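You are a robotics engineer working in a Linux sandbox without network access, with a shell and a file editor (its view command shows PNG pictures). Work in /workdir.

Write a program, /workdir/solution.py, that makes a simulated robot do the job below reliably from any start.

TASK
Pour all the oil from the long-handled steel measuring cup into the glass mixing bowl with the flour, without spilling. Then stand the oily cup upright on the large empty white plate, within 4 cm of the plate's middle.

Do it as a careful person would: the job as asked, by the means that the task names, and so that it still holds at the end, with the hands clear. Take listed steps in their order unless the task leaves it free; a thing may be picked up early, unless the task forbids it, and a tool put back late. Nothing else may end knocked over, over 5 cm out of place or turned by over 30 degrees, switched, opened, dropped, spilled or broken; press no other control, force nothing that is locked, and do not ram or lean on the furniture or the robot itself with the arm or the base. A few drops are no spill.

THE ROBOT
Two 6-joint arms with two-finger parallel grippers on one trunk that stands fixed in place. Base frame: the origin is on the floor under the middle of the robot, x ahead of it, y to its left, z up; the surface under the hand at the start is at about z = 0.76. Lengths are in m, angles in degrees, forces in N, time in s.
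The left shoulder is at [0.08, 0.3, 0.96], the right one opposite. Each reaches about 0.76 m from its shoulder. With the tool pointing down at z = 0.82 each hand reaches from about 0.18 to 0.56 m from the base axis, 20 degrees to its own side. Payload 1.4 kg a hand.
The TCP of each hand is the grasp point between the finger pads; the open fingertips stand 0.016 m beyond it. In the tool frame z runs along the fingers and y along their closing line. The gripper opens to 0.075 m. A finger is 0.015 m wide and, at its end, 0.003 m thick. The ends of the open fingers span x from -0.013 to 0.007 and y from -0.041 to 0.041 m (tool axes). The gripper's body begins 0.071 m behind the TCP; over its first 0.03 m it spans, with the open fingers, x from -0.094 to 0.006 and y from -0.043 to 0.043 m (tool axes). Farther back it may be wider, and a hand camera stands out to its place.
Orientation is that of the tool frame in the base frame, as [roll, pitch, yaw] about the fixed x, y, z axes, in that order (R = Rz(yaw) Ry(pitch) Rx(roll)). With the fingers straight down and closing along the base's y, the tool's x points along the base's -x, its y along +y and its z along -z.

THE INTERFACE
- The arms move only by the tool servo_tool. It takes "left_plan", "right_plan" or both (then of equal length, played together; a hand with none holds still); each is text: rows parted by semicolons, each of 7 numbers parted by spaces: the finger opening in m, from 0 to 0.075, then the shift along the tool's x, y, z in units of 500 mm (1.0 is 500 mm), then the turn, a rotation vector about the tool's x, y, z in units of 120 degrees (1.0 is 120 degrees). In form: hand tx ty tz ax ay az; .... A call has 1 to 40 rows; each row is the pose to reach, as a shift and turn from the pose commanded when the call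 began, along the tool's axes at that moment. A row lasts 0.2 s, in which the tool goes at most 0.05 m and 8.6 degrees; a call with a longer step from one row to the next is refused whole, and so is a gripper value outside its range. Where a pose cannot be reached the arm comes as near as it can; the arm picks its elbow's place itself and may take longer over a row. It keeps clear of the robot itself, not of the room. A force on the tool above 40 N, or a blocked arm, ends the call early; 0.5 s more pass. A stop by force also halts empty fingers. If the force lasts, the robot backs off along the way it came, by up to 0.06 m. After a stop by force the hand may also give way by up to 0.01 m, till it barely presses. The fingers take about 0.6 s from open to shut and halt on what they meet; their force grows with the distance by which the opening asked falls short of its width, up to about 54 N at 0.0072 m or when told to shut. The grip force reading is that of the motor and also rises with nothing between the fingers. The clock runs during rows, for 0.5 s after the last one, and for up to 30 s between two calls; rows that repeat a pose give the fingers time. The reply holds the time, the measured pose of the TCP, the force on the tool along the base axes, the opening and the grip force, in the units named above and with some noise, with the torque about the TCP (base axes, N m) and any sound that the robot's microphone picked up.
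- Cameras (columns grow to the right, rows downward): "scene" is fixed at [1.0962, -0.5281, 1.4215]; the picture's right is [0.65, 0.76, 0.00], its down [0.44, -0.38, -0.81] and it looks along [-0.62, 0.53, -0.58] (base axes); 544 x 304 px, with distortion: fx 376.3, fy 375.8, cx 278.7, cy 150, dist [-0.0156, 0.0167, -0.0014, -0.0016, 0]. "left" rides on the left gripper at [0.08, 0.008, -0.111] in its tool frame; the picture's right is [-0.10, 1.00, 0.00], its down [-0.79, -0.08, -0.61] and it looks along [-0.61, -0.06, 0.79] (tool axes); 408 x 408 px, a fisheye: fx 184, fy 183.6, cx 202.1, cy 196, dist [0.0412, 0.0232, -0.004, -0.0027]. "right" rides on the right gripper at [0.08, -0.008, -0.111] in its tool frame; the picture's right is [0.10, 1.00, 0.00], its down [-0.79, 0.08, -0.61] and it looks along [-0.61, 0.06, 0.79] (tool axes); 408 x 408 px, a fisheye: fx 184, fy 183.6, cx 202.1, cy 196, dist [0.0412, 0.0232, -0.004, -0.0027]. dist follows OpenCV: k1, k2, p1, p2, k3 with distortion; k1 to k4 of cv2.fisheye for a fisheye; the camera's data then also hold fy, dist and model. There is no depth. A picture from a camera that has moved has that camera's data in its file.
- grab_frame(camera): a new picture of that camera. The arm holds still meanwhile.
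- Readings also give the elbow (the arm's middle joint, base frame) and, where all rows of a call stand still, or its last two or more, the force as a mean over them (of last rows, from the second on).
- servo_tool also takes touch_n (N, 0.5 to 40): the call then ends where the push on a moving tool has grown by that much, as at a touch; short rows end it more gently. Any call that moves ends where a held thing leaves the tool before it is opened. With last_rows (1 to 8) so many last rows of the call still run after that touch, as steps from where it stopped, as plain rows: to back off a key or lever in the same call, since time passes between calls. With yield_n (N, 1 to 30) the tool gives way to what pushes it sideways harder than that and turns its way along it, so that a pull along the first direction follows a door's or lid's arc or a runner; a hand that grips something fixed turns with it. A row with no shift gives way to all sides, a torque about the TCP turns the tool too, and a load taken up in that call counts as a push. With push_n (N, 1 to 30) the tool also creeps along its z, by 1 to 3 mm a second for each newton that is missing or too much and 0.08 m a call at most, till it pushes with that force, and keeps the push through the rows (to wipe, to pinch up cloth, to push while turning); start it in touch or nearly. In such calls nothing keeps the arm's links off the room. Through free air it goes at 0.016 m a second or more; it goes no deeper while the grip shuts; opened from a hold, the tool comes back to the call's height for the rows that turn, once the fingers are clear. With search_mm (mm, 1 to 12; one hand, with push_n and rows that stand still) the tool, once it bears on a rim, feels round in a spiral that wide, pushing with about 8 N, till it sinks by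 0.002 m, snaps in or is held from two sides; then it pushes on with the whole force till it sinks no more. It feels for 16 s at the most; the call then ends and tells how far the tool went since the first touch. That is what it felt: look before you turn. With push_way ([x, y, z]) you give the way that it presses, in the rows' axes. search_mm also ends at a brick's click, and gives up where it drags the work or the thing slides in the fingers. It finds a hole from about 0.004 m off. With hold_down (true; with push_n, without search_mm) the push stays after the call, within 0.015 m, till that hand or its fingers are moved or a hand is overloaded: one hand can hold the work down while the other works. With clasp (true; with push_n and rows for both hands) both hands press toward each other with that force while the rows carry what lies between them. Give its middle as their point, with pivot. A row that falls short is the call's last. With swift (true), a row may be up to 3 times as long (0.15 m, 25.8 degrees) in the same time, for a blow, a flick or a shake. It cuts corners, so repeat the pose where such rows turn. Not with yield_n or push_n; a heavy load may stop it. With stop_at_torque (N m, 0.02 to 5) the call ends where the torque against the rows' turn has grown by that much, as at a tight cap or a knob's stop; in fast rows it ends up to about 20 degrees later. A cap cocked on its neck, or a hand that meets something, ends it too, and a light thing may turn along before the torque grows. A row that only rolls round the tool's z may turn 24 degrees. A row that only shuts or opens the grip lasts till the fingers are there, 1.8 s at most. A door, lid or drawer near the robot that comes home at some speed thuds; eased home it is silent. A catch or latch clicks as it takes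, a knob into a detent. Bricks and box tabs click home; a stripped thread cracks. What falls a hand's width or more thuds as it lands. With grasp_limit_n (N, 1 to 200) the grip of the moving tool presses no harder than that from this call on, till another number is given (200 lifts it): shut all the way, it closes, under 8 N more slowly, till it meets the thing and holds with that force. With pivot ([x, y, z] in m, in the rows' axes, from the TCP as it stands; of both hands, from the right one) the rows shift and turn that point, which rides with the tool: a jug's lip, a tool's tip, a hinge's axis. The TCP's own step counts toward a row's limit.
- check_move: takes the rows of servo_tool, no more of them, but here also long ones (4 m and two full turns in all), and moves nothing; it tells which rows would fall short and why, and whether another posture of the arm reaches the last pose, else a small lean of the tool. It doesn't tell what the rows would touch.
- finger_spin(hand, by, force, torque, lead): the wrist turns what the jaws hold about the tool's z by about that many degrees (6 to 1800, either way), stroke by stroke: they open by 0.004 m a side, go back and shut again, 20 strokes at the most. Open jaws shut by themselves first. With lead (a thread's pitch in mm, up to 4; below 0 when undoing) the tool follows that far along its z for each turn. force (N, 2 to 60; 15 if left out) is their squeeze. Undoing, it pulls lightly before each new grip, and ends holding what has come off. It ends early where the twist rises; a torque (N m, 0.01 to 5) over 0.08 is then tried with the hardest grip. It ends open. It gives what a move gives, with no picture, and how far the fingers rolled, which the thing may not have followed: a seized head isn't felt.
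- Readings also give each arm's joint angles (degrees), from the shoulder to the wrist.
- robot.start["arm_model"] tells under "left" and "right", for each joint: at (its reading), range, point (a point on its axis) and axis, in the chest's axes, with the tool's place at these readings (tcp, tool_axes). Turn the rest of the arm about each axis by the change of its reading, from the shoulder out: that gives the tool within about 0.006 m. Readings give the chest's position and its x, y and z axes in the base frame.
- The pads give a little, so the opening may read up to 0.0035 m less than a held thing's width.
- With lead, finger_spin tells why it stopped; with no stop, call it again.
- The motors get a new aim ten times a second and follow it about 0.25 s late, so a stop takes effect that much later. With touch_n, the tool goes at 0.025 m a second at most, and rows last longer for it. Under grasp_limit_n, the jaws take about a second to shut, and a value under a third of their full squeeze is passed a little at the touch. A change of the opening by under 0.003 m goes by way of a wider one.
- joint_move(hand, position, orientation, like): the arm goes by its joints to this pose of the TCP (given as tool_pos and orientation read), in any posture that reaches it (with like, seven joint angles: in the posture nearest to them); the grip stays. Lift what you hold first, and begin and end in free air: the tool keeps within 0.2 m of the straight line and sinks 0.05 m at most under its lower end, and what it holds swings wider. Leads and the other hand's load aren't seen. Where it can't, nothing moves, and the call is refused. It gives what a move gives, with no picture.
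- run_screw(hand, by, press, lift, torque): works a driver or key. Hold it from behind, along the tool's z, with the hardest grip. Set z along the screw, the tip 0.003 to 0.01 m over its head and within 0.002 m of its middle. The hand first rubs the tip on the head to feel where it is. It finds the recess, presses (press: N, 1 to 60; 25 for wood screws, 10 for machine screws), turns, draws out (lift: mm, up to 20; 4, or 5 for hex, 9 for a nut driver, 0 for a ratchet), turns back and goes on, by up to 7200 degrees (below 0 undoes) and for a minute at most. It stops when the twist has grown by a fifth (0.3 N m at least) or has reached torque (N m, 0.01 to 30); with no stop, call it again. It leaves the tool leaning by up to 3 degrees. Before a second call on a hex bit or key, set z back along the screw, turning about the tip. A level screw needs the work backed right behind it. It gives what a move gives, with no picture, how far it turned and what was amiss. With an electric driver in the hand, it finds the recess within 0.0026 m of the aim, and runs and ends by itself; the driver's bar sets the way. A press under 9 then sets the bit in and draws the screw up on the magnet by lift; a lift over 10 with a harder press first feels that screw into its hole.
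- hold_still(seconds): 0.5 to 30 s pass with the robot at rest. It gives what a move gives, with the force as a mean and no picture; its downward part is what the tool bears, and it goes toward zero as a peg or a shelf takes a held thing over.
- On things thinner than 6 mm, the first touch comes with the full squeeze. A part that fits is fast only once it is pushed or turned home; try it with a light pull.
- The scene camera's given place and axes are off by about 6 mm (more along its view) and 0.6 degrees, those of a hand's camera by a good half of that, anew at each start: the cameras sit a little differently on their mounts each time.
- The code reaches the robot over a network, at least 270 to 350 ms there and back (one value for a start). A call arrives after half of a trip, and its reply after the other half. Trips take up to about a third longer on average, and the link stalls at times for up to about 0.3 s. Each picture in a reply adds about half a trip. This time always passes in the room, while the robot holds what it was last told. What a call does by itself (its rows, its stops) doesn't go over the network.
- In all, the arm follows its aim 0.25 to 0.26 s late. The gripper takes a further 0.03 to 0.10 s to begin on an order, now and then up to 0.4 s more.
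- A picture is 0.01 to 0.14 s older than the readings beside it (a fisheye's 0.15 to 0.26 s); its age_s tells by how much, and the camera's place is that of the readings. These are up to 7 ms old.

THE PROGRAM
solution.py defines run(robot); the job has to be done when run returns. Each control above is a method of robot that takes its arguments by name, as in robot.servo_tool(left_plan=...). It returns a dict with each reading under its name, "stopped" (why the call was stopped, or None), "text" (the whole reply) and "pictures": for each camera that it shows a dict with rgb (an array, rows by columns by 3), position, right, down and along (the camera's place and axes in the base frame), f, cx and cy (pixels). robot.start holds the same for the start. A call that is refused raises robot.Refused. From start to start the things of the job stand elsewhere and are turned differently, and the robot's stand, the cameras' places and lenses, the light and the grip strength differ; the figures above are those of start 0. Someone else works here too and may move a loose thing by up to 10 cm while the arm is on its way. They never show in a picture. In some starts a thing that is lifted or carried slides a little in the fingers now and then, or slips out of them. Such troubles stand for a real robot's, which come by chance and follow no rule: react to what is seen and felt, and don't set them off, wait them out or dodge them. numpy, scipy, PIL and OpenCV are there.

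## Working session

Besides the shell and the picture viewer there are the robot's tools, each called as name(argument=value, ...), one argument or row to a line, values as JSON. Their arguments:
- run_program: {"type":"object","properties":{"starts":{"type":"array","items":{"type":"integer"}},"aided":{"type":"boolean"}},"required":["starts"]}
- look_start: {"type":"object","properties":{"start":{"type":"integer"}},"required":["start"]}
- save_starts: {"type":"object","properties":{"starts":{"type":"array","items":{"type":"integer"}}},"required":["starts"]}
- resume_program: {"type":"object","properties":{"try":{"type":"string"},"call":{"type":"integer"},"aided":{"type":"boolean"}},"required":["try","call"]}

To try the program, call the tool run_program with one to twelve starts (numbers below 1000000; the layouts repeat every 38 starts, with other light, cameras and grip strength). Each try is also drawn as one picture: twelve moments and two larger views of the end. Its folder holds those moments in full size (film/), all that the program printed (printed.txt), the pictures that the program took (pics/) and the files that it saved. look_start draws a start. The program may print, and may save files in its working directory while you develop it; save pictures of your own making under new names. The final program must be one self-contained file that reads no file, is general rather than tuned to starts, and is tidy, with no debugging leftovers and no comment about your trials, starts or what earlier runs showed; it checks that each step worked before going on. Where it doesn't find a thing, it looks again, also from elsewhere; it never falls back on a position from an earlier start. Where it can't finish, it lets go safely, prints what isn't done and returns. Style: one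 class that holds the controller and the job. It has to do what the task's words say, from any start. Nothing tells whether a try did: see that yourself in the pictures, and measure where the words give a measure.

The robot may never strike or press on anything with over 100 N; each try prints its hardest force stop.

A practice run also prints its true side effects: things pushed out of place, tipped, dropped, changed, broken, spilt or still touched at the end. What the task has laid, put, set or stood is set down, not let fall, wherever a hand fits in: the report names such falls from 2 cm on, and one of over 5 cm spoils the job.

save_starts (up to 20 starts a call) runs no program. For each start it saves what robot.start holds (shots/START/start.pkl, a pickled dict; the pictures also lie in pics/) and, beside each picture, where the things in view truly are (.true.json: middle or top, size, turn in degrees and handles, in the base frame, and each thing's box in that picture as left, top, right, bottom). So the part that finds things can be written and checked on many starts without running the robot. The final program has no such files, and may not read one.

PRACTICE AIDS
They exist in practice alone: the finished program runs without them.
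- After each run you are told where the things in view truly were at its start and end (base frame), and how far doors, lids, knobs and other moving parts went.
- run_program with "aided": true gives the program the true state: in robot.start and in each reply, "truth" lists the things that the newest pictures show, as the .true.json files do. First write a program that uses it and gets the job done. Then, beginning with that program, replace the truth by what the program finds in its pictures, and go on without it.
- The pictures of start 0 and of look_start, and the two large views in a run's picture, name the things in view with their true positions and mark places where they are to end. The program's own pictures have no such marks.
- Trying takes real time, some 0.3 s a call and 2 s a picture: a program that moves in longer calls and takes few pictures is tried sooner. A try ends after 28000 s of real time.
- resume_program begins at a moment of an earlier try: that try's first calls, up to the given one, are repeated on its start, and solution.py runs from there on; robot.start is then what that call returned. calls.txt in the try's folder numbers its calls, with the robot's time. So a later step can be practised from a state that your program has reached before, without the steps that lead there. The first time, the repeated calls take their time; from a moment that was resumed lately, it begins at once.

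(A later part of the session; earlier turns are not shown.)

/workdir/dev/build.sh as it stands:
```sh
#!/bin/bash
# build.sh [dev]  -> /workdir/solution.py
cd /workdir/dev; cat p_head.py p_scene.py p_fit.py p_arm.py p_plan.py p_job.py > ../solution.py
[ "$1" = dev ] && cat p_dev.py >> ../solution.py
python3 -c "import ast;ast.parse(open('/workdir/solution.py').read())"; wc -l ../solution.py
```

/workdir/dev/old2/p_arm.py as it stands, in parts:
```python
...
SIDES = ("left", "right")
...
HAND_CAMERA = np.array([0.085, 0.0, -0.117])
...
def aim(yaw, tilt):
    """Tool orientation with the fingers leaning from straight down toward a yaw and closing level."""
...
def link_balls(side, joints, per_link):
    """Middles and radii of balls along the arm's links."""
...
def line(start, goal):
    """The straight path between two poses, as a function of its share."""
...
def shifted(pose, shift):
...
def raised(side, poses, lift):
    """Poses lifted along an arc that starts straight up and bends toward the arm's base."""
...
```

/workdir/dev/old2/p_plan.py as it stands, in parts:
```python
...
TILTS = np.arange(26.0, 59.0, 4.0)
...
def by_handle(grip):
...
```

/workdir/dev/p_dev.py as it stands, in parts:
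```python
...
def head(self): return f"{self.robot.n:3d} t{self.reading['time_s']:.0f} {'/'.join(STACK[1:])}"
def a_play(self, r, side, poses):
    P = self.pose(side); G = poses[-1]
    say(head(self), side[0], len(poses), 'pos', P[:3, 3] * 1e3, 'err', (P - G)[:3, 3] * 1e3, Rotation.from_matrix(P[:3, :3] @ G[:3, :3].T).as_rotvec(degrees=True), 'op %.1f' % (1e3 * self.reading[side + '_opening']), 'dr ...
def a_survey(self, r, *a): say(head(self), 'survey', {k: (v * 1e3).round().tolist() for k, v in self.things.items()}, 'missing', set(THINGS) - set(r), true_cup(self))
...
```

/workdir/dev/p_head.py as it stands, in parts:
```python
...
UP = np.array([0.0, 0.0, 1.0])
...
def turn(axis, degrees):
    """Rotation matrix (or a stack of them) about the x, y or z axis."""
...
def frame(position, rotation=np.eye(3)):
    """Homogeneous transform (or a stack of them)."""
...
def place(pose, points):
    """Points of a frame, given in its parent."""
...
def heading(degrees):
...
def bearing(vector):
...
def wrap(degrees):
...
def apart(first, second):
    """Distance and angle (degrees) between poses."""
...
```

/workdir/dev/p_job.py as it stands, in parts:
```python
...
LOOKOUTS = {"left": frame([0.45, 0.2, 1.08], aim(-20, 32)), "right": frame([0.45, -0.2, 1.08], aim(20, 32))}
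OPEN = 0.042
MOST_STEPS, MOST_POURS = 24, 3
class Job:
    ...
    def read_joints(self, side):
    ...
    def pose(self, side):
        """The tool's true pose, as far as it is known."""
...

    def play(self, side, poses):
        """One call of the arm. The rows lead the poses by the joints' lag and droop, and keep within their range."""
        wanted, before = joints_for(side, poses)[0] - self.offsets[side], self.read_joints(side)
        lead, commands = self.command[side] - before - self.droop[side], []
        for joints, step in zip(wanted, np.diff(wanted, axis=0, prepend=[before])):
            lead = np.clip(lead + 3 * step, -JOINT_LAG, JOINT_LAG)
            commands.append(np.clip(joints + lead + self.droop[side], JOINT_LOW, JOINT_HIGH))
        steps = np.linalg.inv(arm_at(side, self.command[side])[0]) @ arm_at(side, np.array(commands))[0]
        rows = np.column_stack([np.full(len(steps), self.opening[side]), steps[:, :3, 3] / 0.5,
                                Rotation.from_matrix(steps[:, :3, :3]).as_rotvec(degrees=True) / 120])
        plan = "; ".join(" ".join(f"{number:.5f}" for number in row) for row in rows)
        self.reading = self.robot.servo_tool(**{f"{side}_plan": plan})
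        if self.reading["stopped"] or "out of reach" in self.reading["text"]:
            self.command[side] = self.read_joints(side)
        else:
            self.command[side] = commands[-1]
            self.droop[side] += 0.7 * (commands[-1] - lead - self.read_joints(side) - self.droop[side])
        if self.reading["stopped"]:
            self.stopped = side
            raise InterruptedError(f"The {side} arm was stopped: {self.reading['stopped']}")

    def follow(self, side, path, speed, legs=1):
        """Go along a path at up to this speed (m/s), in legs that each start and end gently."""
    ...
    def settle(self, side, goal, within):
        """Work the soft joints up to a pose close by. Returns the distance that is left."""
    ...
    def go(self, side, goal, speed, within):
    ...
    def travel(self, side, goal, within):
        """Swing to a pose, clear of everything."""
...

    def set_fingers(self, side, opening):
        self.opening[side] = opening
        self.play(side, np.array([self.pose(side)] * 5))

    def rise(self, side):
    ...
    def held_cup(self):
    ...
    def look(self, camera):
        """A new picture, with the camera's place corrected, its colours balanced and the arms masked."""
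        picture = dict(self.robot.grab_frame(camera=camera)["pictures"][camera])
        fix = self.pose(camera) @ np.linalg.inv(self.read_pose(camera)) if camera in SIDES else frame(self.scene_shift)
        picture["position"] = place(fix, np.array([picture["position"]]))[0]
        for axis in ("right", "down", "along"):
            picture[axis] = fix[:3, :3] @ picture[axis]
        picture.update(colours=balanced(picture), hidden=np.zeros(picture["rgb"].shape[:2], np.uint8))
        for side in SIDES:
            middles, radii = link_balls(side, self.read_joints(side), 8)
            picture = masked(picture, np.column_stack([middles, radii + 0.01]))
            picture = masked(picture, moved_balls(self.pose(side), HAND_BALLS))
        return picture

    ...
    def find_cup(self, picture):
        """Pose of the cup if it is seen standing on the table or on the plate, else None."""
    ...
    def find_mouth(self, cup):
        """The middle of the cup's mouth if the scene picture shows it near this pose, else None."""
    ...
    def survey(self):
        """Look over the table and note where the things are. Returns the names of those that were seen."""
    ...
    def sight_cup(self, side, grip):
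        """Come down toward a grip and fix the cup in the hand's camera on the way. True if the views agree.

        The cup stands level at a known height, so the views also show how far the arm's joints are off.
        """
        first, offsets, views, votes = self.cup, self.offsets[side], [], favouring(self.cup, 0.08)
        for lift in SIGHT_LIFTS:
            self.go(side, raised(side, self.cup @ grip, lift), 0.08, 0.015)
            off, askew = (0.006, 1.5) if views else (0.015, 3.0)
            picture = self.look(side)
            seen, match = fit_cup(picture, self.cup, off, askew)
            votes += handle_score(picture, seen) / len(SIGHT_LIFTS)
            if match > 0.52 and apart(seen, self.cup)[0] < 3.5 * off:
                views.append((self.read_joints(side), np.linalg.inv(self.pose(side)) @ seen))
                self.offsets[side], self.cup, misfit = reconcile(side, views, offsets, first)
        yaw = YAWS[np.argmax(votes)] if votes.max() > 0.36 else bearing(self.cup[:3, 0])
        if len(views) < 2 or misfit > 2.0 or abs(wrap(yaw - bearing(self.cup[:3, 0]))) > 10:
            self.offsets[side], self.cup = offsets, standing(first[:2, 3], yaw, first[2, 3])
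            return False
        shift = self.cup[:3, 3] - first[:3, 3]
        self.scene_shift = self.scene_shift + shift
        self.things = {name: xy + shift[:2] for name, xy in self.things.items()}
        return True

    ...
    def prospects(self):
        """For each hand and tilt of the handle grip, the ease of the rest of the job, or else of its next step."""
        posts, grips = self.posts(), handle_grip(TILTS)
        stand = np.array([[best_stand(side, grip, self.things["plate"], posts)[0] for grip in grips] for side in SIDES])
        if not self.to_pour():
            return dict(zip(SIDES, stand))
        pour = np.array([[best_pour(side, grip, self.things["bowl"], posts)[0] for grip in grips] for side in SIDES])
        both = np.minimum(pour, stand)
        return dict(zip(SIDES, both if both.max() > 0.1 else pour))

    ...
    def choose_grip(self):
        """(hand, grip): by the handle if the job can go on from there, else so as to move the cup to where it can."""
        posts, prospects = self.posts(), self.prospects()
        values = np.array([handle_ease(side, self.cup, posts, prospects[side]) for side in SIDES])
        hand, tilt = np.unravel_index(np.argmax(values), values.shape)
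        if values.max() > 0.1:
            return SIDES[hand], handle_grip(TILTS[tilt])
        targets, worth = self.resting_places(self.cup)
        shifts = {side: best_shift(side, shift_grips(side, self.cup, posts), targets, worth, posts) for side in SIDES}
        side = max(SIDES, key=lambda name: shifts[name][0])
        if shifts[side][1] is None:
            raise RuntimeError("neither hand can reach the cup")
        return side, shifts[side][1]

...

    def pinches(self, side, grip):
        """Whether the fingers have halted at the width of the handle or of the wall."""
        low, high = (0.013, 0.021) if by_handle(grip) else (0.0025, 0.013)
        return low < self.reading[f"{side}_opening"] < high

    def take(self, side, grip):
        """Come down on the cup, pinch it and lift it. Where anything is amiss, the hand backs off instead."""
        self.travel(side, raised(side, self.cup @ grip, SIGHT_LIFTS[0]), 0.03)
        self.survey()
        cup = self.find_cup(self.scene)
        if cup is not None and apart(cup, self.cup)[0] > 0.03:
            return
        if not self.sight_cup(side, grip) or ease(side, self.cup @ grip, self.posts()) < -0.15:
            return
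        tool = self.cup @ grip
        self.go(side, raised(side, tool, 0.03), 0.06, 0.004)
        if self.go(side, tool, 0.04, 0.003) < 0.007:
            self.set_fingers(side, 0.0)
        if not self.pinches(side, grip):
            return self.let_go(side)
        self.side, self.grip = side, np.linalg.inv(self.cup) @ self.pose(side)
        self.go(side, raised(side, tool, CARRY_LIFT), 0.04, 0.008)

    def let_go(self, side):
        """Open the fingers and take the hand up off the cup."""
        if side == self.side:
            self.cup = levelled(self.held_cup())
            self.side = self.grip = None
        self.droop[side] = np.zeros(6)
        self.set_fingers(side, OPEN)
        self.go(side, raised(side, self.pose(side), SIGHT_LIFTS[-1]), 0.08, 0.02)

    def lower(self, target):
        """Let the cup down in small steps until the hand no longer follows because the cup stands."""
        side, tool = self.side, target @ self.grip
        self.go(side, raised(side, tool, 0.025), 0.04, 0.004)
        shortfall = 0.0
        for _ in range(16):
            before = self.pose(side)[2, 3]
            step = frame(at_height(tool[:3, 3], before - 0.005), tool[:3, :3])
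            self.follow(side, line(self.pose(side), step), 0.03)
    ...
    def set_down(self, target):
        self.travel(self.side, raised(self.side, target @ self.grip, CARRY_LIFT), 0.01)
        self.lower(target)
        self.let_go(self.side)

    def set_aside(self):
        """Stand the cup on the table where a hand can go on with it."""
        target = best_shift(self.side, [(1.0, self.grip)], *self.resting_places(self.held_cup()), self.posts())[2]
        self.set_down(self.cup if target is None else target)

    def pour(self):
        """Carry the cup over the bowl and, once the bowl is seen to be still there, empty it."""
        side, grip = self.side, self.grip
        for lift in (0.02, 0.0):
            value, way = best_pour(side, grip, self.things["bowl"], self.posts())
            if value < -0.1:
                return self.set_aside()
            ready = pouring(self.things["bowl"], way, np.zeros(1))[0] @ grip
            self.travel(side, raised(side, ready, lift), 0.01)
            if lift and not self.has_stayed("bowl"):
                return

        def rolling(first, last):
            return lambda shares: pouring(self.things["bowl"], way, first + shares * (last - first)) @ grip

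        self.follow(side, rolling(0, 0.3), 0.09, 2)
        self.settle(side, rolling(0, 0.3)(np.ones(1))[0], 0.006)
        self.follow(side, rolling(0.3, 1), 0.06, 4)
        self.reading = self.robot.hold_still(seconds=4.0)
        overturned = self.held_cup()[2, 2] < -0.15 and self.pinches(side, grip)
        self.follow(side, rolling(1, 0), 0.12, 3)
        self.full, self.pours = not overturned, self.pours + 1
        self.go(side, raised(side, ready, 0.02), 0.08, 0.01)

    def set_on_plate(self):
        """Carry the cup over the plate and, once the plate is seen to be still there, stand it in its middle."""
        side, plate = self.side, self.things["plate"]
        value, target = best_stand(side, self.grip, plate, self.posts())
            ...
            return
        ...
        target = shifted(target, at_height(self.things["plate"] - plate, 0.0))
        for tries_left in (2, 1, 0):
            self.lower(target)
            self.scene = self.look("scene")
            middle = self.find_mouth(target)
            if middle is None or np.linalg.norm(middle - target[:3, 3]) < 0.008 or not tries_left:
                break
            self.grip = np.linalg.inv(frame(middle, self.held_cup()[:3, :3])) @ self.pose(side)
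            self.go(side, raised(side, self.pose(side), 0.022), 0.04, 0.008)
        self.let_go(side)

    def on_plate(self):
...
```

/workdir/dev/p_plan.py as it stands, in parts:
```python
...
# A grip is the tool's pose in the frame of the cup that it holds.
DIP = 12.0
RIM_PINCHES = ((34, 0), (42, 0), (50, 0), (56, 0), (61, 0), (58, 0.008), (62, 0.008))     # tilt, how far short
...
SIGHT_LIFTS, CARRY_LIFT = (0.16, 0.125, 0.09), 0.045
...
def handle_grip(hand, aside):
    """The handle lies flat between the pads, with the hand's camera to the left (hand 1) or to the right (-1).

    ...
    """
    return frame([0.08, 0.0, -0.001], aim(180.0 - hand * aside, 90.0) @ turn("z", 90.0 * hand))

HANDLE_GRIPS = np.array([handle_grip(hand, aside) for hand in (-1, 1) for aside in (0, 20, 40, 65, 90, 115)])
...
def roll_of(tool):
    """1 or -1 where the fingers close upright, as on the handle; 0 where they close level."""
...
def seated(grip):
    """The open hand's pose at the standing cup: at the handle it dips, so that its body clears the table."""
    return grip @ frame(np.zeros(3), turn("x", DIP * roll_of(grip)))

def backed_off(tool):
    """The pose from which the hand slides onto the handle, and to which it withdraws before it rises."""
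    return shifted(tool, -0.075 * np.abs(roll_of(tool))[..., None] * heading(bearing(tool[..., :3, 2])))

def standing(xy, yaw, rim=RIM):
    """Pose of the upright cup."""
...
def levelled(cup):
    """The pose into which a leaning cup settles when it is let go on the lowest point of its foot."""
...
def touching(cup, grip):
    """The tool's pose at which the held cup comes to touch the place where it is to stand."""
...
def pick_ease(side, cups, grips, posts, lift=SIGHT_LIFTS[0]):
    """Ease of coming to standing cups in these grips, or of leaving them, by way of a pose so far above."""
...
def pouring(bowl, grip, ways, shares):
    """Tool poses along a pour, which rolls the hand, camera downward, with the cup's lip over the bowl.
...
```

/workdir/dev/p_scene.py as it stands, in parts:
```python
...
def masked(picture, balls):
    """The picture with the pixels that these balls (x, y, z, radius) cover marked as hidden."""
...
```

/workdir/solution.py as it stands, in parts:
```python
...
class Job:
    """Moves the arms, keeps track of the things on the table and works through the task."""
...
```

```bash
cd /workdir; python3 - <<'E'
import re
def sub(f,a,b,n=1):
    s=open(f).read(); assert s.count(a)>=1,(f,a); open(f,'w').write(s.replace(a,b) if n==0 else s.replace(a,b,n))
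P='dev/p_plan.py'; J='dev/p_job.py'; D='dev/p_dev.py'
sub(P,'DIP = 12.0','DIP = 15.0')
sub(P,'frame([0.08, 0.0, -0.001], aim(180.0','frame([0.083, 0.0, -0.001], aim(180.0')
sub(P,'''    return grip @ frame(np.zeros(3), turn("x", DIP * roll_of(grip)))''','''    pivot = frame([0.0, 0.0, -0.008])
    return grip @ pivot @ frame(np.zeros(3), turn("x", DIP * roll_of(grip))) @ np.linalg.inv(pivot)''')
sub(P,'''    return shifted(tool, -0.075 * np.abs(roll_of(tool))[..., None] * heading(bearing(tool[..., :3, 2])))''','''    return shifted(tool, -0.075 * np.abs(roll_of(tool))[..., None] * tool[..., :3, 2])''')
sub(J,'OPEN = 0.042','OPEN = 0.033')
sub(J,'''    def play(self, side, poses):
''','''    def play(self, side, poses, openings=None):
''')
sub(J,'''        rows = np.column_stack([np.full(len(steps), self.opening[side]), steps[:, :3, 3] / 0.5,''','''        openings = np.full(len(steps), self.opening[side]) if openings is None else openings
        self.opening[side] = openings[-1]
        rows = np.column_stack([openings, steps[:, :3, 3] / 0.5,''')
sub(J,'''    def set_fingers(self, side, opening):
        self.opening[side] = opening
        self.play(side, np.array([self.pose(side)] * 5))
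''','''    def set_fingers(self, side, opening, goal):
        """Open or shut the fingers slowly while the hand goes to a pose close by."""
        shares = np.minimum(np.arange(1, 13) / 9, 1.0)
        self.play(side, line(self.pose(side), goal)(shares), self.opening[side] + shares * (opening - self.opening[side]))
''')
sub(J,'''            middles, radii = link_balls(side, self.read_joints(side), 8)
            picture = masked(picture, np.column_stack([middles, radii + 0.01]))
''','''            middles, radius = link_balls(side, self.read_joints(side), 8)
            picture = masked(picture, np.insert(middles, 3, radius + 0.01, axis=1))
''')
sub(J,'raised(side, self.cup @ grip, lift), 0.08','raised(side, self.cup @ seated(grip), lift), 0.08')
sub(J,'''        """For each hand and tilt of the handle grip, the ease of the rest of the job, or else of its next step."""
        posts, grips = self.posts(), handle_grip(TILTS)''','''        """For each hand and grip of the handle, the ease of the rest of the job, or else of its next step."""
        posts, grips = self.posts(), HANDLE_GRIPS''')
sub(J,'''        hand, tilt = np.unravel_index(np.argmax(values), values.shape)
        if values.max() > 0.1:
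            return SIDES[hand], handle_grip(TILTS[tilt])''','''        hand, way = np.unravel_index(np.argmax(values), values.shape)
        if values.max() > 0.1:
            return SIDES[hand], HANDLE_GRIPS[way]''')
s=open(J).read(); a=s.index('    def pinches(self'); b=s.index('    def set_aside(self')
s=s[:a]+'''    def pinches(self, side, grip):
        """Whether the fingers have halted at the thickness of the handle or of the wall."""
        low, high = (0.00015, 0.004) if roll_of(grip) else (0.0025, 0.013)
        return low < self.reading[f"{side}_opening"] < high

    def take(self, side, grip):
        """Come to the cup, pinch it and lift it. Where anything is amiss, the hand backs off instead."""
        self.travel(side, raised(side, self.cup @ seated(grip), SIGHT_LIFTS[0]), 0.03)
        self.survey()
        cup = self.find_cup(self.scene)
        if cup is not None and apart(cup, self.cup)[0] > 0.03:
            return
        if not self.sight_cup(side, grip) or pick_ease(side, self.cup, grip, self.posts(), 0.03) < -0.15:
            return
        seat = self.cup @ seated(grip)
        self.go(side, raised(side, backed_off(seat), 0.03), 0.06, 0.005)
        if roll_of(grip):
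            self.go(side, backed_off(seat), 0.05, 0.003)
        if self.go(side, seat, 0.04, 0.003) > 0.007:
            return self.withdraw(side)
        self.set_fingers(side, 0.0, touching(self.cup, grip))
        if not self.pinches(side, grip):
            return self.let_go(side, seat)
        self.side, self.grip = side, grip
        self.go(side, raised(side, self.cup @ grip, CARRY_LIFT), 0.04, 0.008)

    def withdraw(self, side):
        """Take the open hand off the cup and up."""
        if roll_of(self.pose(side)):
            self.go(side, backed_off(self.pose(side)), 0.05, 0.01)
        self.go(side, raised(side, self.pose(side), SIGHT_LIFTS[-1]), 0.08, 0.02)

    def let_go(self, side, seat):
        """Open the fingers on the way to a pose in which they stand free of the cup, and withdraw."""
        self.side = self.grip = None
        self.droop[side] = np.zeros(6)
        self.set_fingers(side, OPEN, seat)
        self.settle(side, seat, 0.003)
        self.withdraw(side)

    def lower(self, target):
        """Let the cup down in small steps until it no longer follows because it touches."""
        side, tool = self.side, touching(target, self.grip)
        self.go(side, raised(side, tool, 0.025), 0.04, 0.004)
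        shortfall = 0.0
        for _ in range(16):
            before = levelled(self.held_cup())[2, 3] - target[2, 3]
            self.follow(side, line(self.pose(side), shifted(tool, (before - 0.005) * UP)), 0.03)
            after = levelled(self.held_cup())[2, 3] - target[2, 3]
            shortfall = max(0.0, shortfall + 0.003 - (before - after))
            if shortfall > (0.004 if after < 0.01 else 0.012) or after < -0.015:
                break

    def release(self):
        """Let the cup that touches settle on its foot."""
        self.cup = levelled(self.held_cup())
        self.let_go(self.side, self.cup @ seated(self.grip))

    def set_down(self, target):
        self.travel(self.side, raised(self.side, target @ self.grip, CARRY_LIFT), 0.01)
        self.lower(target)
        self.release()

'''+s[b:]
open(J,'w').write(s)
sub(J,'pouring(self.things["bowl"], way, np.zeros(1))[0] @ grip','pouring(self.things["bowl"], grip, way, np.zeros(1))[0]')
sub(J,'pouring(self.things["bowl"], way, first + shares * (last - first)) @ grip','pouring(self.things["bowl"], grip, way, first + shares * (last - first))')
sub(J,'''        for tries_left in (2, 1, 0):
            self.lower(target)
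            self.scene = self.look("scene")
            middle = self.find_mouth(target)
            if middle is None or np.linalg.norm(middle - target[:3, 3]) < 0.008 or not tries_left:
                break
            self.grip = np.linalg.inv(frame(middle, self.held_cup()[:3, :3])) @ self.pose(side)
            self.go(side, raised(side, self.pose(side), 0.022), 0.04, 0.008)
        self.let_go(side)
''','''        leaning = touching(target, self.grip) @ np.linalg.inv(self.grip)
        for tries_left in (2, 1, 0):
            self.lower(target)
            self.scene = self.look("scene")
            middle = self.find_mouth(leaning)
            if middle is None or np.linalg.norm(middle - leaning[:3, 3]) < 0.008 or not tries_left:
                break
            target = shifted(target, leaning[:3, 3] - middle)
            self.go(side, raised(side, self.pose(side), 0.022), 0.04, 0.008)
        self.release()
''')
sub(J,'''        else:
            self.let_go(side)

    def advance''','''        else:
            self.let_go(side, self.pose(side))

    def advance''')
sub(J,'            self.let_go(self.side)\n        else:\n            self.survey()\n            if not by_handle(self.grip):','            self.let_go(self.side, self.pose(self.side))\n        else:\n            self.survey()\n            if not roll_of(self.grip):')
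sub(D,"""m = f"take {side} {'handle' if by_handle(grip) else 'rim'} az {bearing(t[:3, 2]):.0f} tilt {np.degrees(np.arccos(-t[2, 2])):.0f}\"""","""m = f"take {side} {('R' if roll_of(grip) > 0 else 'L') + '%.0f' % abs(wrap(bearing(grip[:3, 2]) - 180)) if roll_of(grip) else 'rim'} az {bearing(t[:3, 2]):.0f} tilt {np.degrees(np.arccos(-t[2, 2])):.0f}\"""")
sub(D,"def a_play(self, r, side, poses):","def a_play(self, r, side, poses, *a):")
sub(D,"'op %.1f' % (1e3 * self.reading[side + '_opening']),","'op %.1f/%.0f' % (1e3 * self.reading[side + '_opening'], self.reading[side + '_grasp_force']), ('low %.1f' % (1e3 * levelled(self.held_cup())[2, 3]) if self.side else ''),")
E
cat > dev/t_chk.py <<'E'
exec(''.join(open(f).read() for f in ('p_head.py','p_scene.py','p_fit.py','p_arm.py','p_plan.py')))
np.set_printoptions(precision=3,suppress=True,linewidth=200)
for k in (0,4,6,10):
    g=HANDLE_GRIPS[k]; c=standing([0,0],0)
    print(k,'roll',roll_of(g),'cam',place(g,HAND_CAMERA[None])[0],'z',seated(g)[:3,2],'seat',(c@seated(g))[:3,3],'touch',touching(c,g)[:3,3],'back',backed_off(c@seated(g))[:3,3])
E
cd dev; python3 t_chk.py; time python3 t_flat.py | head -40
```

```text
0 roll -1.0 cam [ 0.2    0.085 -0.001] z [-0.966  0.    -0.259] seat [ 0.083 -0.     0.809] touch [0.067 0.    0.84 ] back [ 0.156 -0.     0.828]
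4 roll -1.0 cam [-0.002  0.117 -0.001] z [-0.    -0.966 -0.259] seat [0.083 0.    0.809] touch [ 0.083 -0.013  0.818] back [0.083 0.073 0.828]
6 roll 1.0 cam [ 0.2   -0.085 -0.001] z [-0.966  0.    -0.259] seat [0.083 0.    0.809] touch [0.067 0.    0.84 ] back [ 0.156 -0.     0.828]
10 roll 1.0 cam [-0.002 -0.117 -0.001] z [ 0.     0.966 -0.259] seat [ 0.083 -0.     0.809] touch [0.083 0.013 0.818] back [ 0.083 -0.073  0.828]
 0 y  16 | lR115 t-1.65 p-0.74 s-0.14 [lR115 -1.65] | lR115 t-1.64 p-0.74 s 0.05 [lR115 -1.64] | lR115 t-1.68 p-0.74 s 0.24 [lR115 -1.68]
 1 y 179 | lL0   t 0.51 p 0.80 s 0.21 | lL0   t 0.68 p 0.80 s 0.26 | lL0   t 0.79 p 0.80 s 0.33
 2 y 132 | lR0   t 0.51 p 0.80 s 0.21 | lR0   t 0.70 p 0.80 s 0.26 | lR0   t 0.89 p 0.80 s 0.33
 3 y 135 | lL20  t 0.25 p 0.72 s 0.21 | lR0   t 0.47 p 0.80 s 0.26 | lR0   t 0.89 p 0.80 s 0.33
 4 y 135 | lR0   t 0.47 p 0.80 s 0.21 | lR0   t 0.70 p 0.80 s 0.26 | lR0   t 0.89 p 0.80 s 0.33
 5 y  57 | lR90  t-0.28 p 0.05 s-0.14 [lR90 -0.28] | lR90  t-0.02 p 0.05 s 0.05 [lR90 -0.02] | lR90  t-0.24 p 0.05 s 0.24 [lR115 0.16]
 6 y 146 | lL40  t 0.22 p 0.64 s 0.21 | lR0   t 0.57 p 0.80 s 0.26 | lR0   t 0.89 p 0.80 s 0.33
 7 y 135 | lL20  t 0.51 p 0.72 s 0.21 | lL20  t 0.47 p 0.72 s 0.26 | lR20  t 0.79 p 0.86 s 0.33
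 8 y 135 | lR0   t 0.51 p 0.80 s 0.21 | lR0   t 0.70 p 0.80 s 0.26 | lR0   t 0.89 p 0.80 s 0.33
 9 y 135 | lL20  t 0.51 p 0.72 s 0.21 | lL20  t 0.47 p 0.72 s 0.26 | lR20  t 0.83 p 0.86 s 0.33
10 y 138 | rR40  t 0.51 p 0.46 s 0.21 | lL20  t 0.56 p 0.71 s 0.26 | lR0   t 0.83 p 0.80 s 0.33
11 y  43 | lR90  t 0.12 p 0.65 s-0.14 [lR115 0.51] | lR90  t 0.55 p 0.65 s 0.05 [lR115 0.70] | lR90  t 0.84 p 0.65 s 0.24
12 y  34 | lR115 t-0.02 p 0.57 s-0.14 [lR115 -0.02] | lR115 t 0.11 p 0.57 s 0.05 [lR115 0.11] | lR115 t 0.25 p 0.57 s 0.24
13 y 121 | lR0   t 0.51 p 0.80 s 0.21 | lR0   t 0.70 p 0.80 s 0.26 | lR0   t 0.89 p 0.80 s 0.33
14 y 135 | lR0   t 0.38 p 0.80 s 0.21 | lR0   t 0.50 p 0.80 s 0.26 | lR0   t 0.62 p 0.80 s 0.33
15 y 130 | lR20  t 0.22 p 0.86 s 0.21 | lR20  t 0.70 p 0.86 s 0.26 | lR0   t 0.47 p 0.80 s 0.33
16 y 135 | lR0   t 0.47 p 0.80 s 0.21 | lR0   t 0.70 p 0.80 s 0.26 | lR0   t 0.89 p 0.80 s 0.33
17 y 135 | lR0   t 0.51 p 0.80 s 0.21 | lR0   t 0.66 p 0.80 s 0.26 | lR0   t 0.77 p 0.80 s 0.33
18 y  44 | lR115 t-0.69 p 0.50 s-0.14 [lR115 -0.69] | lR115 t-0.69 p 0.50 s 0.05 [lR115 -0.69] | lR115 t-0.69 p 0.50 s 0.24 [lR115 -0.69]
19 y 135 | lR0   t 0.51 p 0.80 s 0.21 | lR0   t 0.70 p 0.80 s 0.26 | lR0   t 0.89 p 0.80 s 0.33
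20 y 131 | lR0   t 0.45 p 0.80 s 0.21 | lR0   t 0.61 p 0.80 s 0.26 | lR0   t 0.80 p 0.80 s 0.33
21 y 135 | lR0   t 0.51 p 0.80 s 0.21 | lR0   t 0.70 p 0.80 s 0.26 | lR0   t 0.89 p 0.80 s 0.33
22 y 135 | lR0   t 0.51 p 0.80 s 0.21 | lR0   t 0.69 p 0.80 s 0.26 | lR0   t 0.81 p 0.80 s 0.33
23 y  44 | lR115 t-0.34 p 0.57 s-0.14 [lR115 -0.34] | lR115 t-0.06 p 0.57 s 0.05 [lR115 -0.06] | lR115 t 0.23 p 0.57 s 0.24
24 y 135 | lR0   t 0.47 p 0.80 s 0.21 | lR0   t 0.70 p 0.80 s 0.26 | lR0   t 0.89 p 0.80 s 0.33
25 y 126 | lL0   t 0.23 p 0.69 s 0.21 | lR20  t 0.70 p 0.84 s 0.26 | lR0   t 0.49 p 0.80 s 0.33
26 y 135 | lR0   t 0.51 p 0.80 s 0.21 | lR0   t 0.70 p 0.80 s 0.26 | lR0   t 0.89 p 0.80 s 0.33
27 y 135 | lL20  t 0.51 p 0.72 s 0.21 | lL20  t 0.47 p 0.72 s 0.26 | lR0   t 0.42 p 0.80 s 0.33
28 y  46 | lR115 t 0.51 p 0.50 s-0.14 [lR115 0.51] | lR115 t 0.70 p 0.50 s 0.05 [lR115 0.70] | lR115 t 0.89 p 0.50 s 0.24
29 y 132 | lR0   t 0.51 p 0.80 s 0.21 | lR0   t 0.70 p 0.80 s 0.26 | lR0   t 0.89 p 0.80 s 0.33
30 y 132 | lR0   t 0.51 p 0.80 s 0.21 | lR0   t 0.70 p 0.80 s 0.26 | lR0   t 0.89 p 0.80 s 0.33
31 y 135 | lR0   t 0.51 p 0.80 s 0.21 | lR0   t 0.70 p 0.80 s 0.26 | lR0   t 0.89 p 0.80 s 0.33
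32 y  37 | lR90  t-0.01 p 0.65 s-0.14 [lR115 0.51] | lR115 t 0.70 p 0.57 s 0.05 [lR115 0.70] | lR115 t 0.89 p 0.57 s 0.24
33 y  33 | lR90  t-0.69 p 0.05 s-0.14 [lR115 0.08] | lR90  t-0.69 p 0.05 s 0.05 [lR115 0.32] | lR90  t-0.69 p 0.05 s 0.24 [lR115 0.53]
34 y -33 | rL65  t-2.61 p 0.75 s-1.40 [rL65 -2.61] | rL65  t-2.43 p 0.75 s-1.39 [rL65 -2.43] | rL65  t-2.29 p 0.75 s-1.43 [rL65 -2.29]
35 y  37 | lR115 t-0.34 p 0.57 s-0.14 [lR115 -0.34] | lR115 t-0.06 p 0.57 s 0.05 [lR115 -0.06] | lR115 t 0.14 p 0.57 s 0.24
36 y 120 | lL0   t 0.51 p 0.73 s 0.21 | lR40  t 0.70 p 0.80 s 0.26 | lR40  t 0.89 p 0.80 s 0.33
37 y-145 | lL90  t-0.67 p-0.69 s-0.14 [lL115 0.51] | rL20  t-0.66 p 0.45 s 0.26 [lL115 0.12] | rL20  t-0.37 p 0.45 s 0.33 [lL115 -0.37]
real	0m38.167s
user	0m38.148s
sys	0m0.220s
```

```bash
cd /workdir; sed -i "s/('R' if roll_of(grip) > 0 else 'L')/('R' if roll_of(grip) < 0 else 'L')/" dev/p_dev.py; dev/build.sh dev; cat >> solution.py <<'E'
_work = Job.work
def work(self):
    _work(self)
    self.set_fingers("left", 0.0, self.pose("left")); self.go("left", shifted(self.pose("left"), 0.01*UP), .05, .01); self.set_fingers("left", OPEN, self.pose("left"))
Job.work = work
E
```

```text
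1207 ../solution.py
```

run_program(
  starts=[17,20],
  aided=true,
)

```text
start 17: the program ran to its end; ended at 163 s after 72 calls; force stops 0; side effects: none; picture: runs/016_start17/film.png
truly, at the start (base frame, m): measuring cup middle [0.642, 0.065, 0.786], turned 135.0 degrees; glass mixing bowl middle [0.631, -0.183, 0.805], turned 135.0 degrees; side plate middle [0.737, 0.246, 0.77], turned 123.0 degrees; oil bottle middle [0.466, -0.187, 0.868], turned 135.0 degrees; bottle cap middle [0.466, -0.187, 0.97], turned 135.0 degrees; striped place mat middle [0.33, -0.134, 0.761], turned -137.0 degrees; striped place mat middle [0.591, -0.421, 0.761], turned 135.0 degrees; plate middle [0.512, -0.029, 0.776], turned 135.0 degrees; striped place mat middle [0.374, -0.607, 0.761], turned 135.0 degrees; food cover middle [0.634, -0.542, 0.84], turned 128.0 degrees; fried meat patty middle [0.716, -0.49, 0.773], turned -120.0 degrees; saucer middle [0.717, -0.489, 0.775], turned 135.0 degrees; egg middle [0.754, -0.124, 0.783], turned 139.0 degrees; measuring spoon middle [0.814, -0.172, 0.771], turned -4.0 degrees
truly, at the end (base frame, m): measuring cup middle [0.714, 0.249, 0.792], turned 175.0 degrees; glass mixing bowl middle [0.631, -0.182, 0.805], turned 135.0 degrees; side plate middle [0.737, 0.246, 0.77], turned 123.0 degrees; bottle cap middle [0.466, -0.187, 0.97], turned 135.0 degrees; oil bottle middle [0.466, -0.187, 0.868], turned 135.0 degrees; striped place mat middle [0.374, -0.607, 0.761], turned 135.0 degrees; food cover middle [0.634, -0.542, 0.84], turned 128.0 degrees; striped place mat middle [0.591, -0.421, 0.761], turned 135.0 degrees; striped place mat middle [0.33, -0.134, 0.761], turned -137.0 degrees
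take left R0 az -45 tilt 90; The cup stands on the plate; its oil is in the bowl.

start 20: the program ran to its end; ended at 159 s after 69 calls; force stops 0; side effects: none; picture: runs/016_start20/film.png
truly, at the start (base frame, m): measuring cup middle [0.645, 0.038, 0.786], turned 131.0 degrees; glass mixing bowl middle [0.631, -0.183, 0.805], turned 135.0 degrees; side plate middle [0.693, 0.29, 0.77], turned -100.0 degrees; oil bottle middle [0.466, -0.187, 0.868], turned 135.0 degrees; bottle cap middle [0.466, -0.187, 0.97], turned 135.0 degrees; striped place mat middle [0.33, -0.134, 0.761], turned -137.0 degrees; striped place mat middle [0.591, -0.421, 0.761], turned 135.0 degrees; plate middle [0.512, -0.029, 0.776], turned 135.0 degrees; striped place mat middle [0.374, -0.607, 0.761], turned 135.0 degrees; food cover middle [0.634, -0.542, 0.84], turned 128.0 degrees; fried meat patty middle [0.716, -0.49, 0.773], turned -120.0 degrees; saucer middle [0.717, -0.489, 0.775], turned 135.0 degrees; egg middle [0.754, -0.124, 0.783], turned 139.0 degrees; measuring spoon middle [0.814, -0.172, 0.771], turned -4.0 degrees
truly, at the end (base frame, m): measuring cup middle [0.669, 0.284, 0.792], turned 177.0 degrees; glass mixing bowl middle [0.631, -0.182, 0.805], turned 135.0 degrees; side plate middle [0.693, 0.29, 0.77], turned -100.0 degrees; bottle cap middle [0.466, -0.187, 0.97], turned 135.0 degrees; oil bottle middle [0.466, -0.187, 0.868], turned 135.0 degrees; striped place mat middle [0.374, -0.607, 0.761], turned 135.0 degrees; food cover middle [0.634, -0.542, 0.84], turned 128.0 degrees; striped place mat middle [0.591, -0.421, 0.761], turned 135.0 degrees; striped place mat middle [0.33, -0.134, 0.761], turned -137.0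 degrees
take left R0 az -50 tilt 90; The cup stands on the plate; its oil is in the bowl.
```

View /workdir/runs/016_start17/film.png

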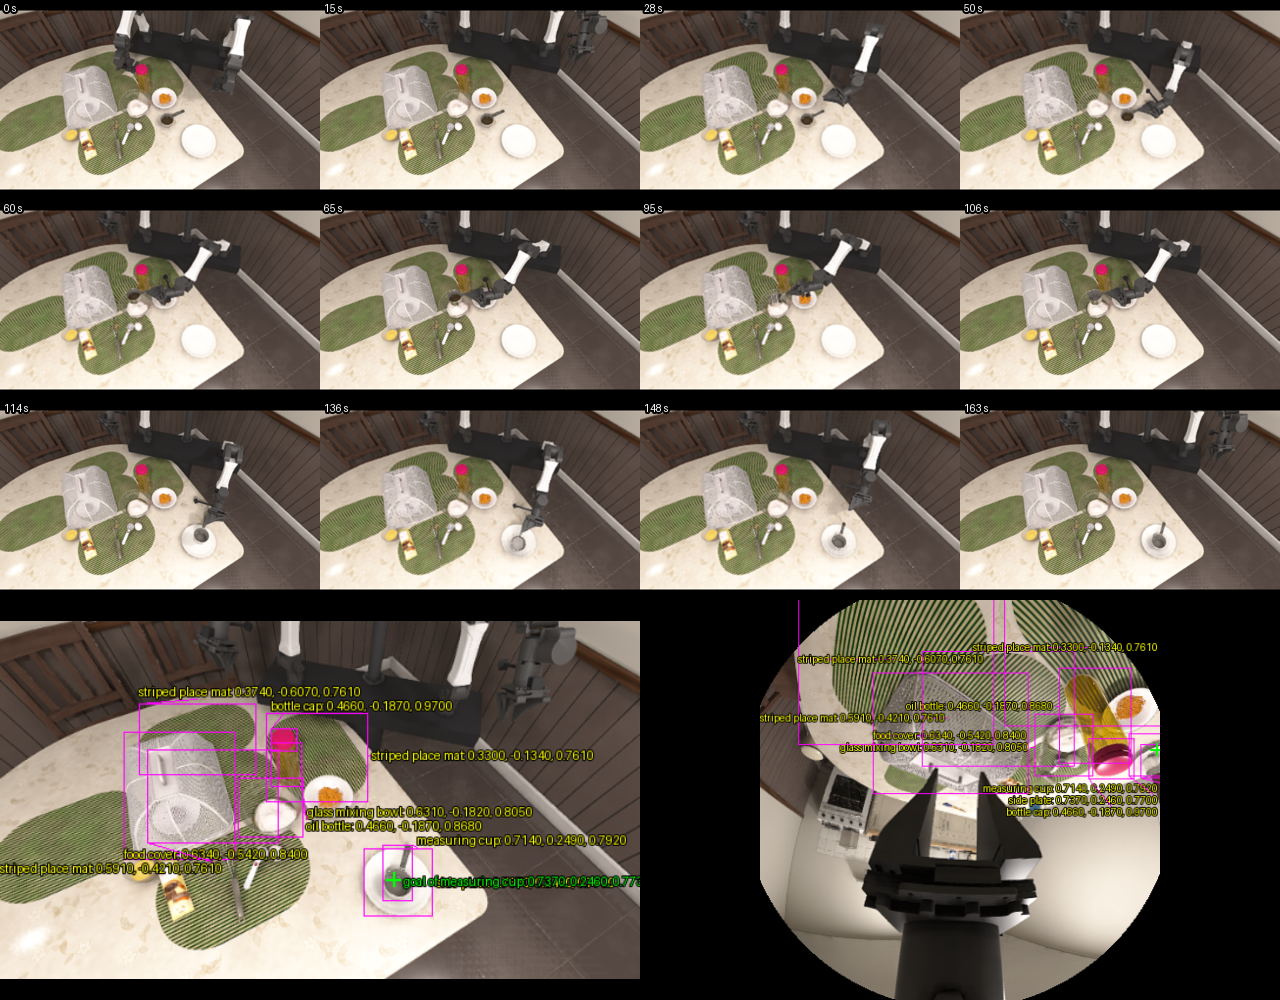

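```bash
cd /workdir; dev/tr.sh 016_start17 8 90
```

```text
 8 t22 take/travel l 19 pos [551.2 122.5 968.3] err [-0. -0.1 -0.6] [0.3 0. 0.1] op 32.3/0 dr [ 0.2 0.1 -0.3]
 9 t22 take survey {'plate': [736, 254], 'bowl': [634, -172], 'dish': [511, -20], 'bottle': [463, -177]} missing set() TRUE [642. 65. 786.] yaw 135.0 tilt 0
 match h0.56@135/0.22
 9 t22 take find_cup (([670.4, 41.8, 812. ]), (135.0))
 10 t24 take/sight_cup/go l 3 pos [551.4 123.6 969.1] err [0.2 1. 0.2] [-0.1 -0.3 0.1] op 32.3/0 dr [ 0.1 -0.1 0.1]
 match 0.67 moved 7
 match h0.44@136/0.28
 misfit 0.81
 12 t28 take/sight_cup/go l 6 pos [574.8 106.8 931.2] err [-1.2 -0.5 -2.7] [-0.3 0.7 0. ] op 32.3/0 dr [ 0. -0.2 0.1]
 match 0.68 moved 5
 match h0.42@136/0.30
 misfit 0.69
 14 t31 take/sight_cup/go l 5 pos [593.9 97.5 898.6] err [-0.6 -0.2 -0.3] [ 0.3 0.2 -0.3] op 32.3/0 dr [ 0.1 -0.1 -0.3]
 match 0.68 moved 3
 match h0.48@138/0.28
 misfit 0.59
 15 t31 take sight True cup [674.1 31.8 812. ] 136.7 offsets [ 0.2 0.6 0.3 -1.6 -1.4 -1.9] shift [ 3.8 -10.2 0. ] TRUE [642. 65. 786.] yaw 135.0 tilt 0
 16 t36 take/go l 10 pos [560.5 139.6 860.2] err [1.8 0.3 1.8] [-0.1 -0.4 -0.3] op 32.3/0 dr [-0. 0.3 -0.4]
 17 t38 take/go l 6 pos [560.1 138.3 828. ] err [-0.7 -0.3 -0.3] [ 0.2 -0.1 0.1] op 32.3/0 dr [ 0.1 0.1 -0.3]
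 18 t42 take/go l 16 pos [613. 88.4 809.2] err [-0.5 -0.6 0.2] [ 0.1 -0.3 0.3] op 32.3/0 dr [ 0.2 -0.2 0.1]
 19 t45 take/set_fingers l 12 pos [624.7 79. 834.5] err [-0.6 1.2 -5.3] [-0.3 0.8 0.1] op 2.0/52 dr [-0.3 -0.1 0.1]
 20 t50 take/go l 18 pos [606.7 90.4 845.3] err [ -2.2 -0.2 -10.7] [ 0.8 2.4 -0.1] op 2.0/52 low 841.5 dr [-0.3 -0.4 -1.5]
 21 t51 take/go/settle l 3 pos [608.5 91.8 851.2] err [-0.5 1.2 -4.8] [0.1 0.7 0. ] op 2.0/52 low 850.8 dr [-0.6 -0.5 -1.8]
 23 t51 snap believed [636.9 64.8 825.8] 137 tilt 1 TRUE [636. 66. 831.] yaw 134.0 tilt 1
 24 t51 survey {'plate': [740, 244], 'bowl': [637, -182], 'dish': [514, -31], 'bottle': [467, -187]} missing set() TRUE [636. 66. 831.] yaw 134.0 tilt 1
 25 t60 pour/travel l 27 pos [ 604.9 -104.4 953.3] err [-0.4 -0.5 -0.7] [0.1 0.6 0.5] op 2.0/52 low 953.4 dr [-0.3 -0.9 -2. ]
 27 t60 pour snap believed [ 624.7 -138.3 928. ] 121 tilt 1 TRUE [ 623. -134. 932.] yaw 118.0 tilt 1
 28 t60 pour/has_stayed survey {'plate': [740, 244], 'bowl': [642, -180], 'dish': [514, -31], 'bottle': [467, -187]} missing {'dish'} TRUE [ 623. -134. 932.] yaw 118.0 tilt 1
 29 t64 pour/travel l 3 pos [ 607.4 -103.2 931.6] err [-2.4 -1.1 -2.4] [ 0.2 0.3 -0.5] op 2.0/52 low 931.9 dr [-0.3 -1.1 -2.1]
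 31 t64 pour snap believed [ 627.1 -137.3 906.4] 120 tilt 0 TRUE [ 621. -131. 910.] yaw 119.0 tilt 1
 32 t68 pour l 10 pos [ 612.1 -100.5 927.8] err [ 2.1 1.4 -6.2] [0.2 0.4 0.2] op 2.0/53 low 920.6 dr [-0.9 -0.7 -2.2]
 33 t71 pour l 10 pos [ 610.5 -102.3 932.2] err [ 0.3 -0.5 -2. ] [ 0. 0.2 -0.1] op 2.0/52 low 922.3 dr [-1.2 -0.4 -2.3]
 34 t75 pour l 15 pos [ 610.9 -101.6 934.9] err [0.4 0.1 0.5] [-0.2 0.2 -0. ] op 1.8/52 low 927.7 dr [-1.2 -0.3 -2.3]
 35 t79 pour l 16 pos [ 611. -103. 943.4] err [ 0.5 -1.4 8.7] [-0.9 -1.2 0. ] op 1.7/53 low 947.5 dr [-1. -0.2 -1.5]
 36 t83 pour l 15 pos [ 611. -101.7 938.5] err [ 0.4 -0.2 3.5] [-0.2 -0.5 0.1] op 1.6/52 low 955.5 dr [-0.8 -0.3 -1.3]
 37 t86 pour l 15 pos [ 610.9 -102.1 938.4] err [ 0.3 -0.5 3.1] [-0.3 -0.1 -0.2] op 1.6/53 low 973.2 dr [-0.8 -0.1 -1.3]
 39 t95 pour l 15 pos [ 610.2 -101.2 939.5] err [-0.4 0.4 4.8] [ 0.1 -0.4 -0. ] op 1.6/52 low 942.9 dr [-0.3 -0.2 -1.6]
 40 t99 pour l 15 pos [ 609.9 -101.3 935.9] err [-0.4 0.5 1.8] [-0.1 -0.8 -0.1] op 1.6/52 low 926.8 dr [-0.2 -0.4 -1. ]
 41 t103 pour l 15 pos [ 610.4 -101.5 933.5] err [ 0.6 0.6 -0.5] [-0. -0.2 0. ] op 1.6/52 low 934.5 dr [-0.3 -0.3 -0.9]
 42 t104 pour/go l 3 pos [ 608.6 -101.9 947.2] err [-0.4 -0.4 -6.8] [ 0.3 0.5 -0.1] op 1.6/52 low 947.1 dr [-0.8 -0.2 -1. ]
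 44 t104 snap believed [ 628.4 -135.9 921.8] 120 tilt 1 TRUE [ 623. -128. 925.] yaw 119.0 tilt 1
 45 t104 survey {'plate': [740, 244], 'bowl': [641, -176], 'dish': [514, -31], 'bottle': [467, -187]} missing {'dish'} TRUE [ 623. -128. 925.] yaw 119.0 tilt 1
 46 t112 set_on_plate/travel l 22 pos [670.2 249.4 881.2] err [ 1. -0.1 4.2] [-0.2 -0.2 0.1] op 1.6/52 low 882.2 dr [-0.4 -0.2 -1.2]
 48 t112 set_on_plate snap believed [709.6 246. 856.3] 175 tilt 0 TRUE [705. 247. 862.] yaw 175.0 tilt 0
 49 t112 set_on_plate/has_stayed survey {'plate': [740, 243], 'bowl': [638, -179], 'dish': [515, -30], 'bottle': [467, -187]} missing set() TRUE [705. 247. 862.] yaw 175.0 tilt 0
 49 t112 set_on_plate/check_oil mouth (([-4.5, -2.2, 0. ]), 'oil 0.00')
 50 t120 set_on_plate/lower/go l 18 pos [690.9 248. 866.3] err [-1.6 0.7 -4.5] [-0. 0.3 0.1] op 1.6/52 low 838.0 dr [-0.7 -0.4 -0.9]
 51 t121 set_on_plate/lower/go/settle l 3 pos [692.1 246.8 868.7] err [-0.5 -0.5 -2.1] [0.1 0.4 0.1] op 1.6/52 low 840.3 dr [-0.7 -0.5 -1.1]
 52 t122 set_on_plate/lower l 3 pos [696.2 246.6 871.4] err [ 2. -0.6 8.3] [ 0.2 -0.9 -0.1] op 1.6/52 low 845.2 dr [-0.3 -0.3 -1.1]
 53 t124 set_on_plate/lower l 3 pos [694.7 248.6 866.1] err [ 0.5 1.4 -1.9] [-0. 0.5 -0.1] op 1.6/52 low 837.5 dr [-0.4 -0. -1.5]
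 54 t125 set_on_plate/lower l 3 pos [694.7 246.7 862.9] err [ 0.6 -0.5 2.7] [-0.1 -0.4 0.3] op 1.6/51 low 835.9 dr [-0.3 -0.1 -1.3]
 55 t127 set_on_plate/lower l 3 pos [693.5 248.1 858.8] err [-0.6 0.9 0.1] [ 0.1 -0. 0. ] op 1.6/52 low 831.0 dr [-0.2 -0.3 -1.2]
 56 t128 set_on_plate/lower l 3 pos [693.8 245.9 853.5] err [-0.3 -1.3 -0.3] [-0.1 -0. -0.3] op 1.6/52 low 825.7 dr [-0.2 -0.3 -1.2]
 57 t130 set_on_plate/lower l 3 pos [693.4 247.8 847.1] err [-0.7 0.6 -1.4] [-0. 0.2 0.1] op 1.6/52 low 819.0 dr [-0.3 -0.4 -1.2]
 58 t131 set_on_plate/lower l 3 pos [693.5 246.5 842.2] err [-0.6 -0.7 0.4] [ 0.1 -0. 0. ] op 1.6/52 low 814.4 dr [-0.1 -0.6 -1.1]
 59 t133 set_on_plate/lower l 3 pos [694.6 248.8 837.9] err [0.4 1.6 0.7] [ 0.1 -0. 0.2] op 1.6/53 low 810.1 dr [-0.1 -0.5 -1.2]
 60 t134 set_on_plate/lower l 3 pos [695.6 245.6 837.2] err [ 1.5 -1.6 4.3] [ 0. -0.5 -0.2] op 1.6/52 low 810.3 dr [ 0.1 -0.4 -1.1]
 61 t136 set_on_plate/lower l 3 pos [695.5 248.8 836.2] err [1.4 1.6 3.1] [-0.1 -0.8 -0. ] op 1.6/52 low 809.8 dr [-0. -0.2 -0.6]
 63 t136 set_on_plate snap believed [727.6 246.1 802.3] 175 tilt 14 TRUE [723. 248. 810.] yaw 175.0 tilt 14
 64 t136 set_on_plate mouth None
 65 t141 set_on_plate/release/let_go/set_fingers l 12 pos [680.3 250.6 807.1] err [-0. 0.5 0.3] [-0.1 0.1 -0.1] op 33.6/0 dr [ 0.1 0. -0.1]
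 66 t144 set_on_plate/release/let_go/withdraw/go l 13 pos [608.5 256.4 823.6] err [ 0.4 -0.3 -3. ] [-0.1 0.4 0.3] op 33.6/0 dr [-0.2 0.2 -0.3]
 67 t147 set_on_plate/release/let_go/withdraw/go l 10 pos [588.8 258.2 914.3] err [0.4 0.1 0.7] [-0. -0.1 -0.1] op 33.6/0 dr [-0.2 0.2 -0.3]
 68 t153 search/park/travel l 21 pos [ 329.5 418.6 1079.7] err [-0.5 -1.4 -0.3] [ 0.2 -0.2 -0. ] op 33.6/0 dr [ 0.1 -0.1 -0.1]
 69 t153 search survey {'plate': [740, 244], 'bowl': [638, -179], 'dish': [515, -30], 'bottle': [467, -187]} missing set() TRUE [714. 249. 792.] yaw 175.0 tilt 0
 match h0.72@174/0.25
 69 t153 search find_cup (([760.9, 242.2, 818. ]), (174.0))
 69 t153 check_oil mouth (([0., 0., 0.]), 'oil 0.00')
 70 t158 l 12 pos [ 328.9 419.9 1080. ] err [-0.6 1.3 0.3] [ 0.3 0.1 -0.3] op 0.0/40 dr [ 0.2 -0.1 -0.1]
 71 t160 follow l 3 pos [ 330.5 419.9 1087.5] err [ 1.6 0. -2.4] [-0.1 0.2 -0.1] op 0.0/40 dr [-0. -0.3 0.2]
 72 t163 l 12 pos [ 330.5 420. 1087.6] err [-0.1 0.1 0.1] [-0.2 0.4 0.1] op 33.0/0 dr [-0.3 0. -0.2]
```

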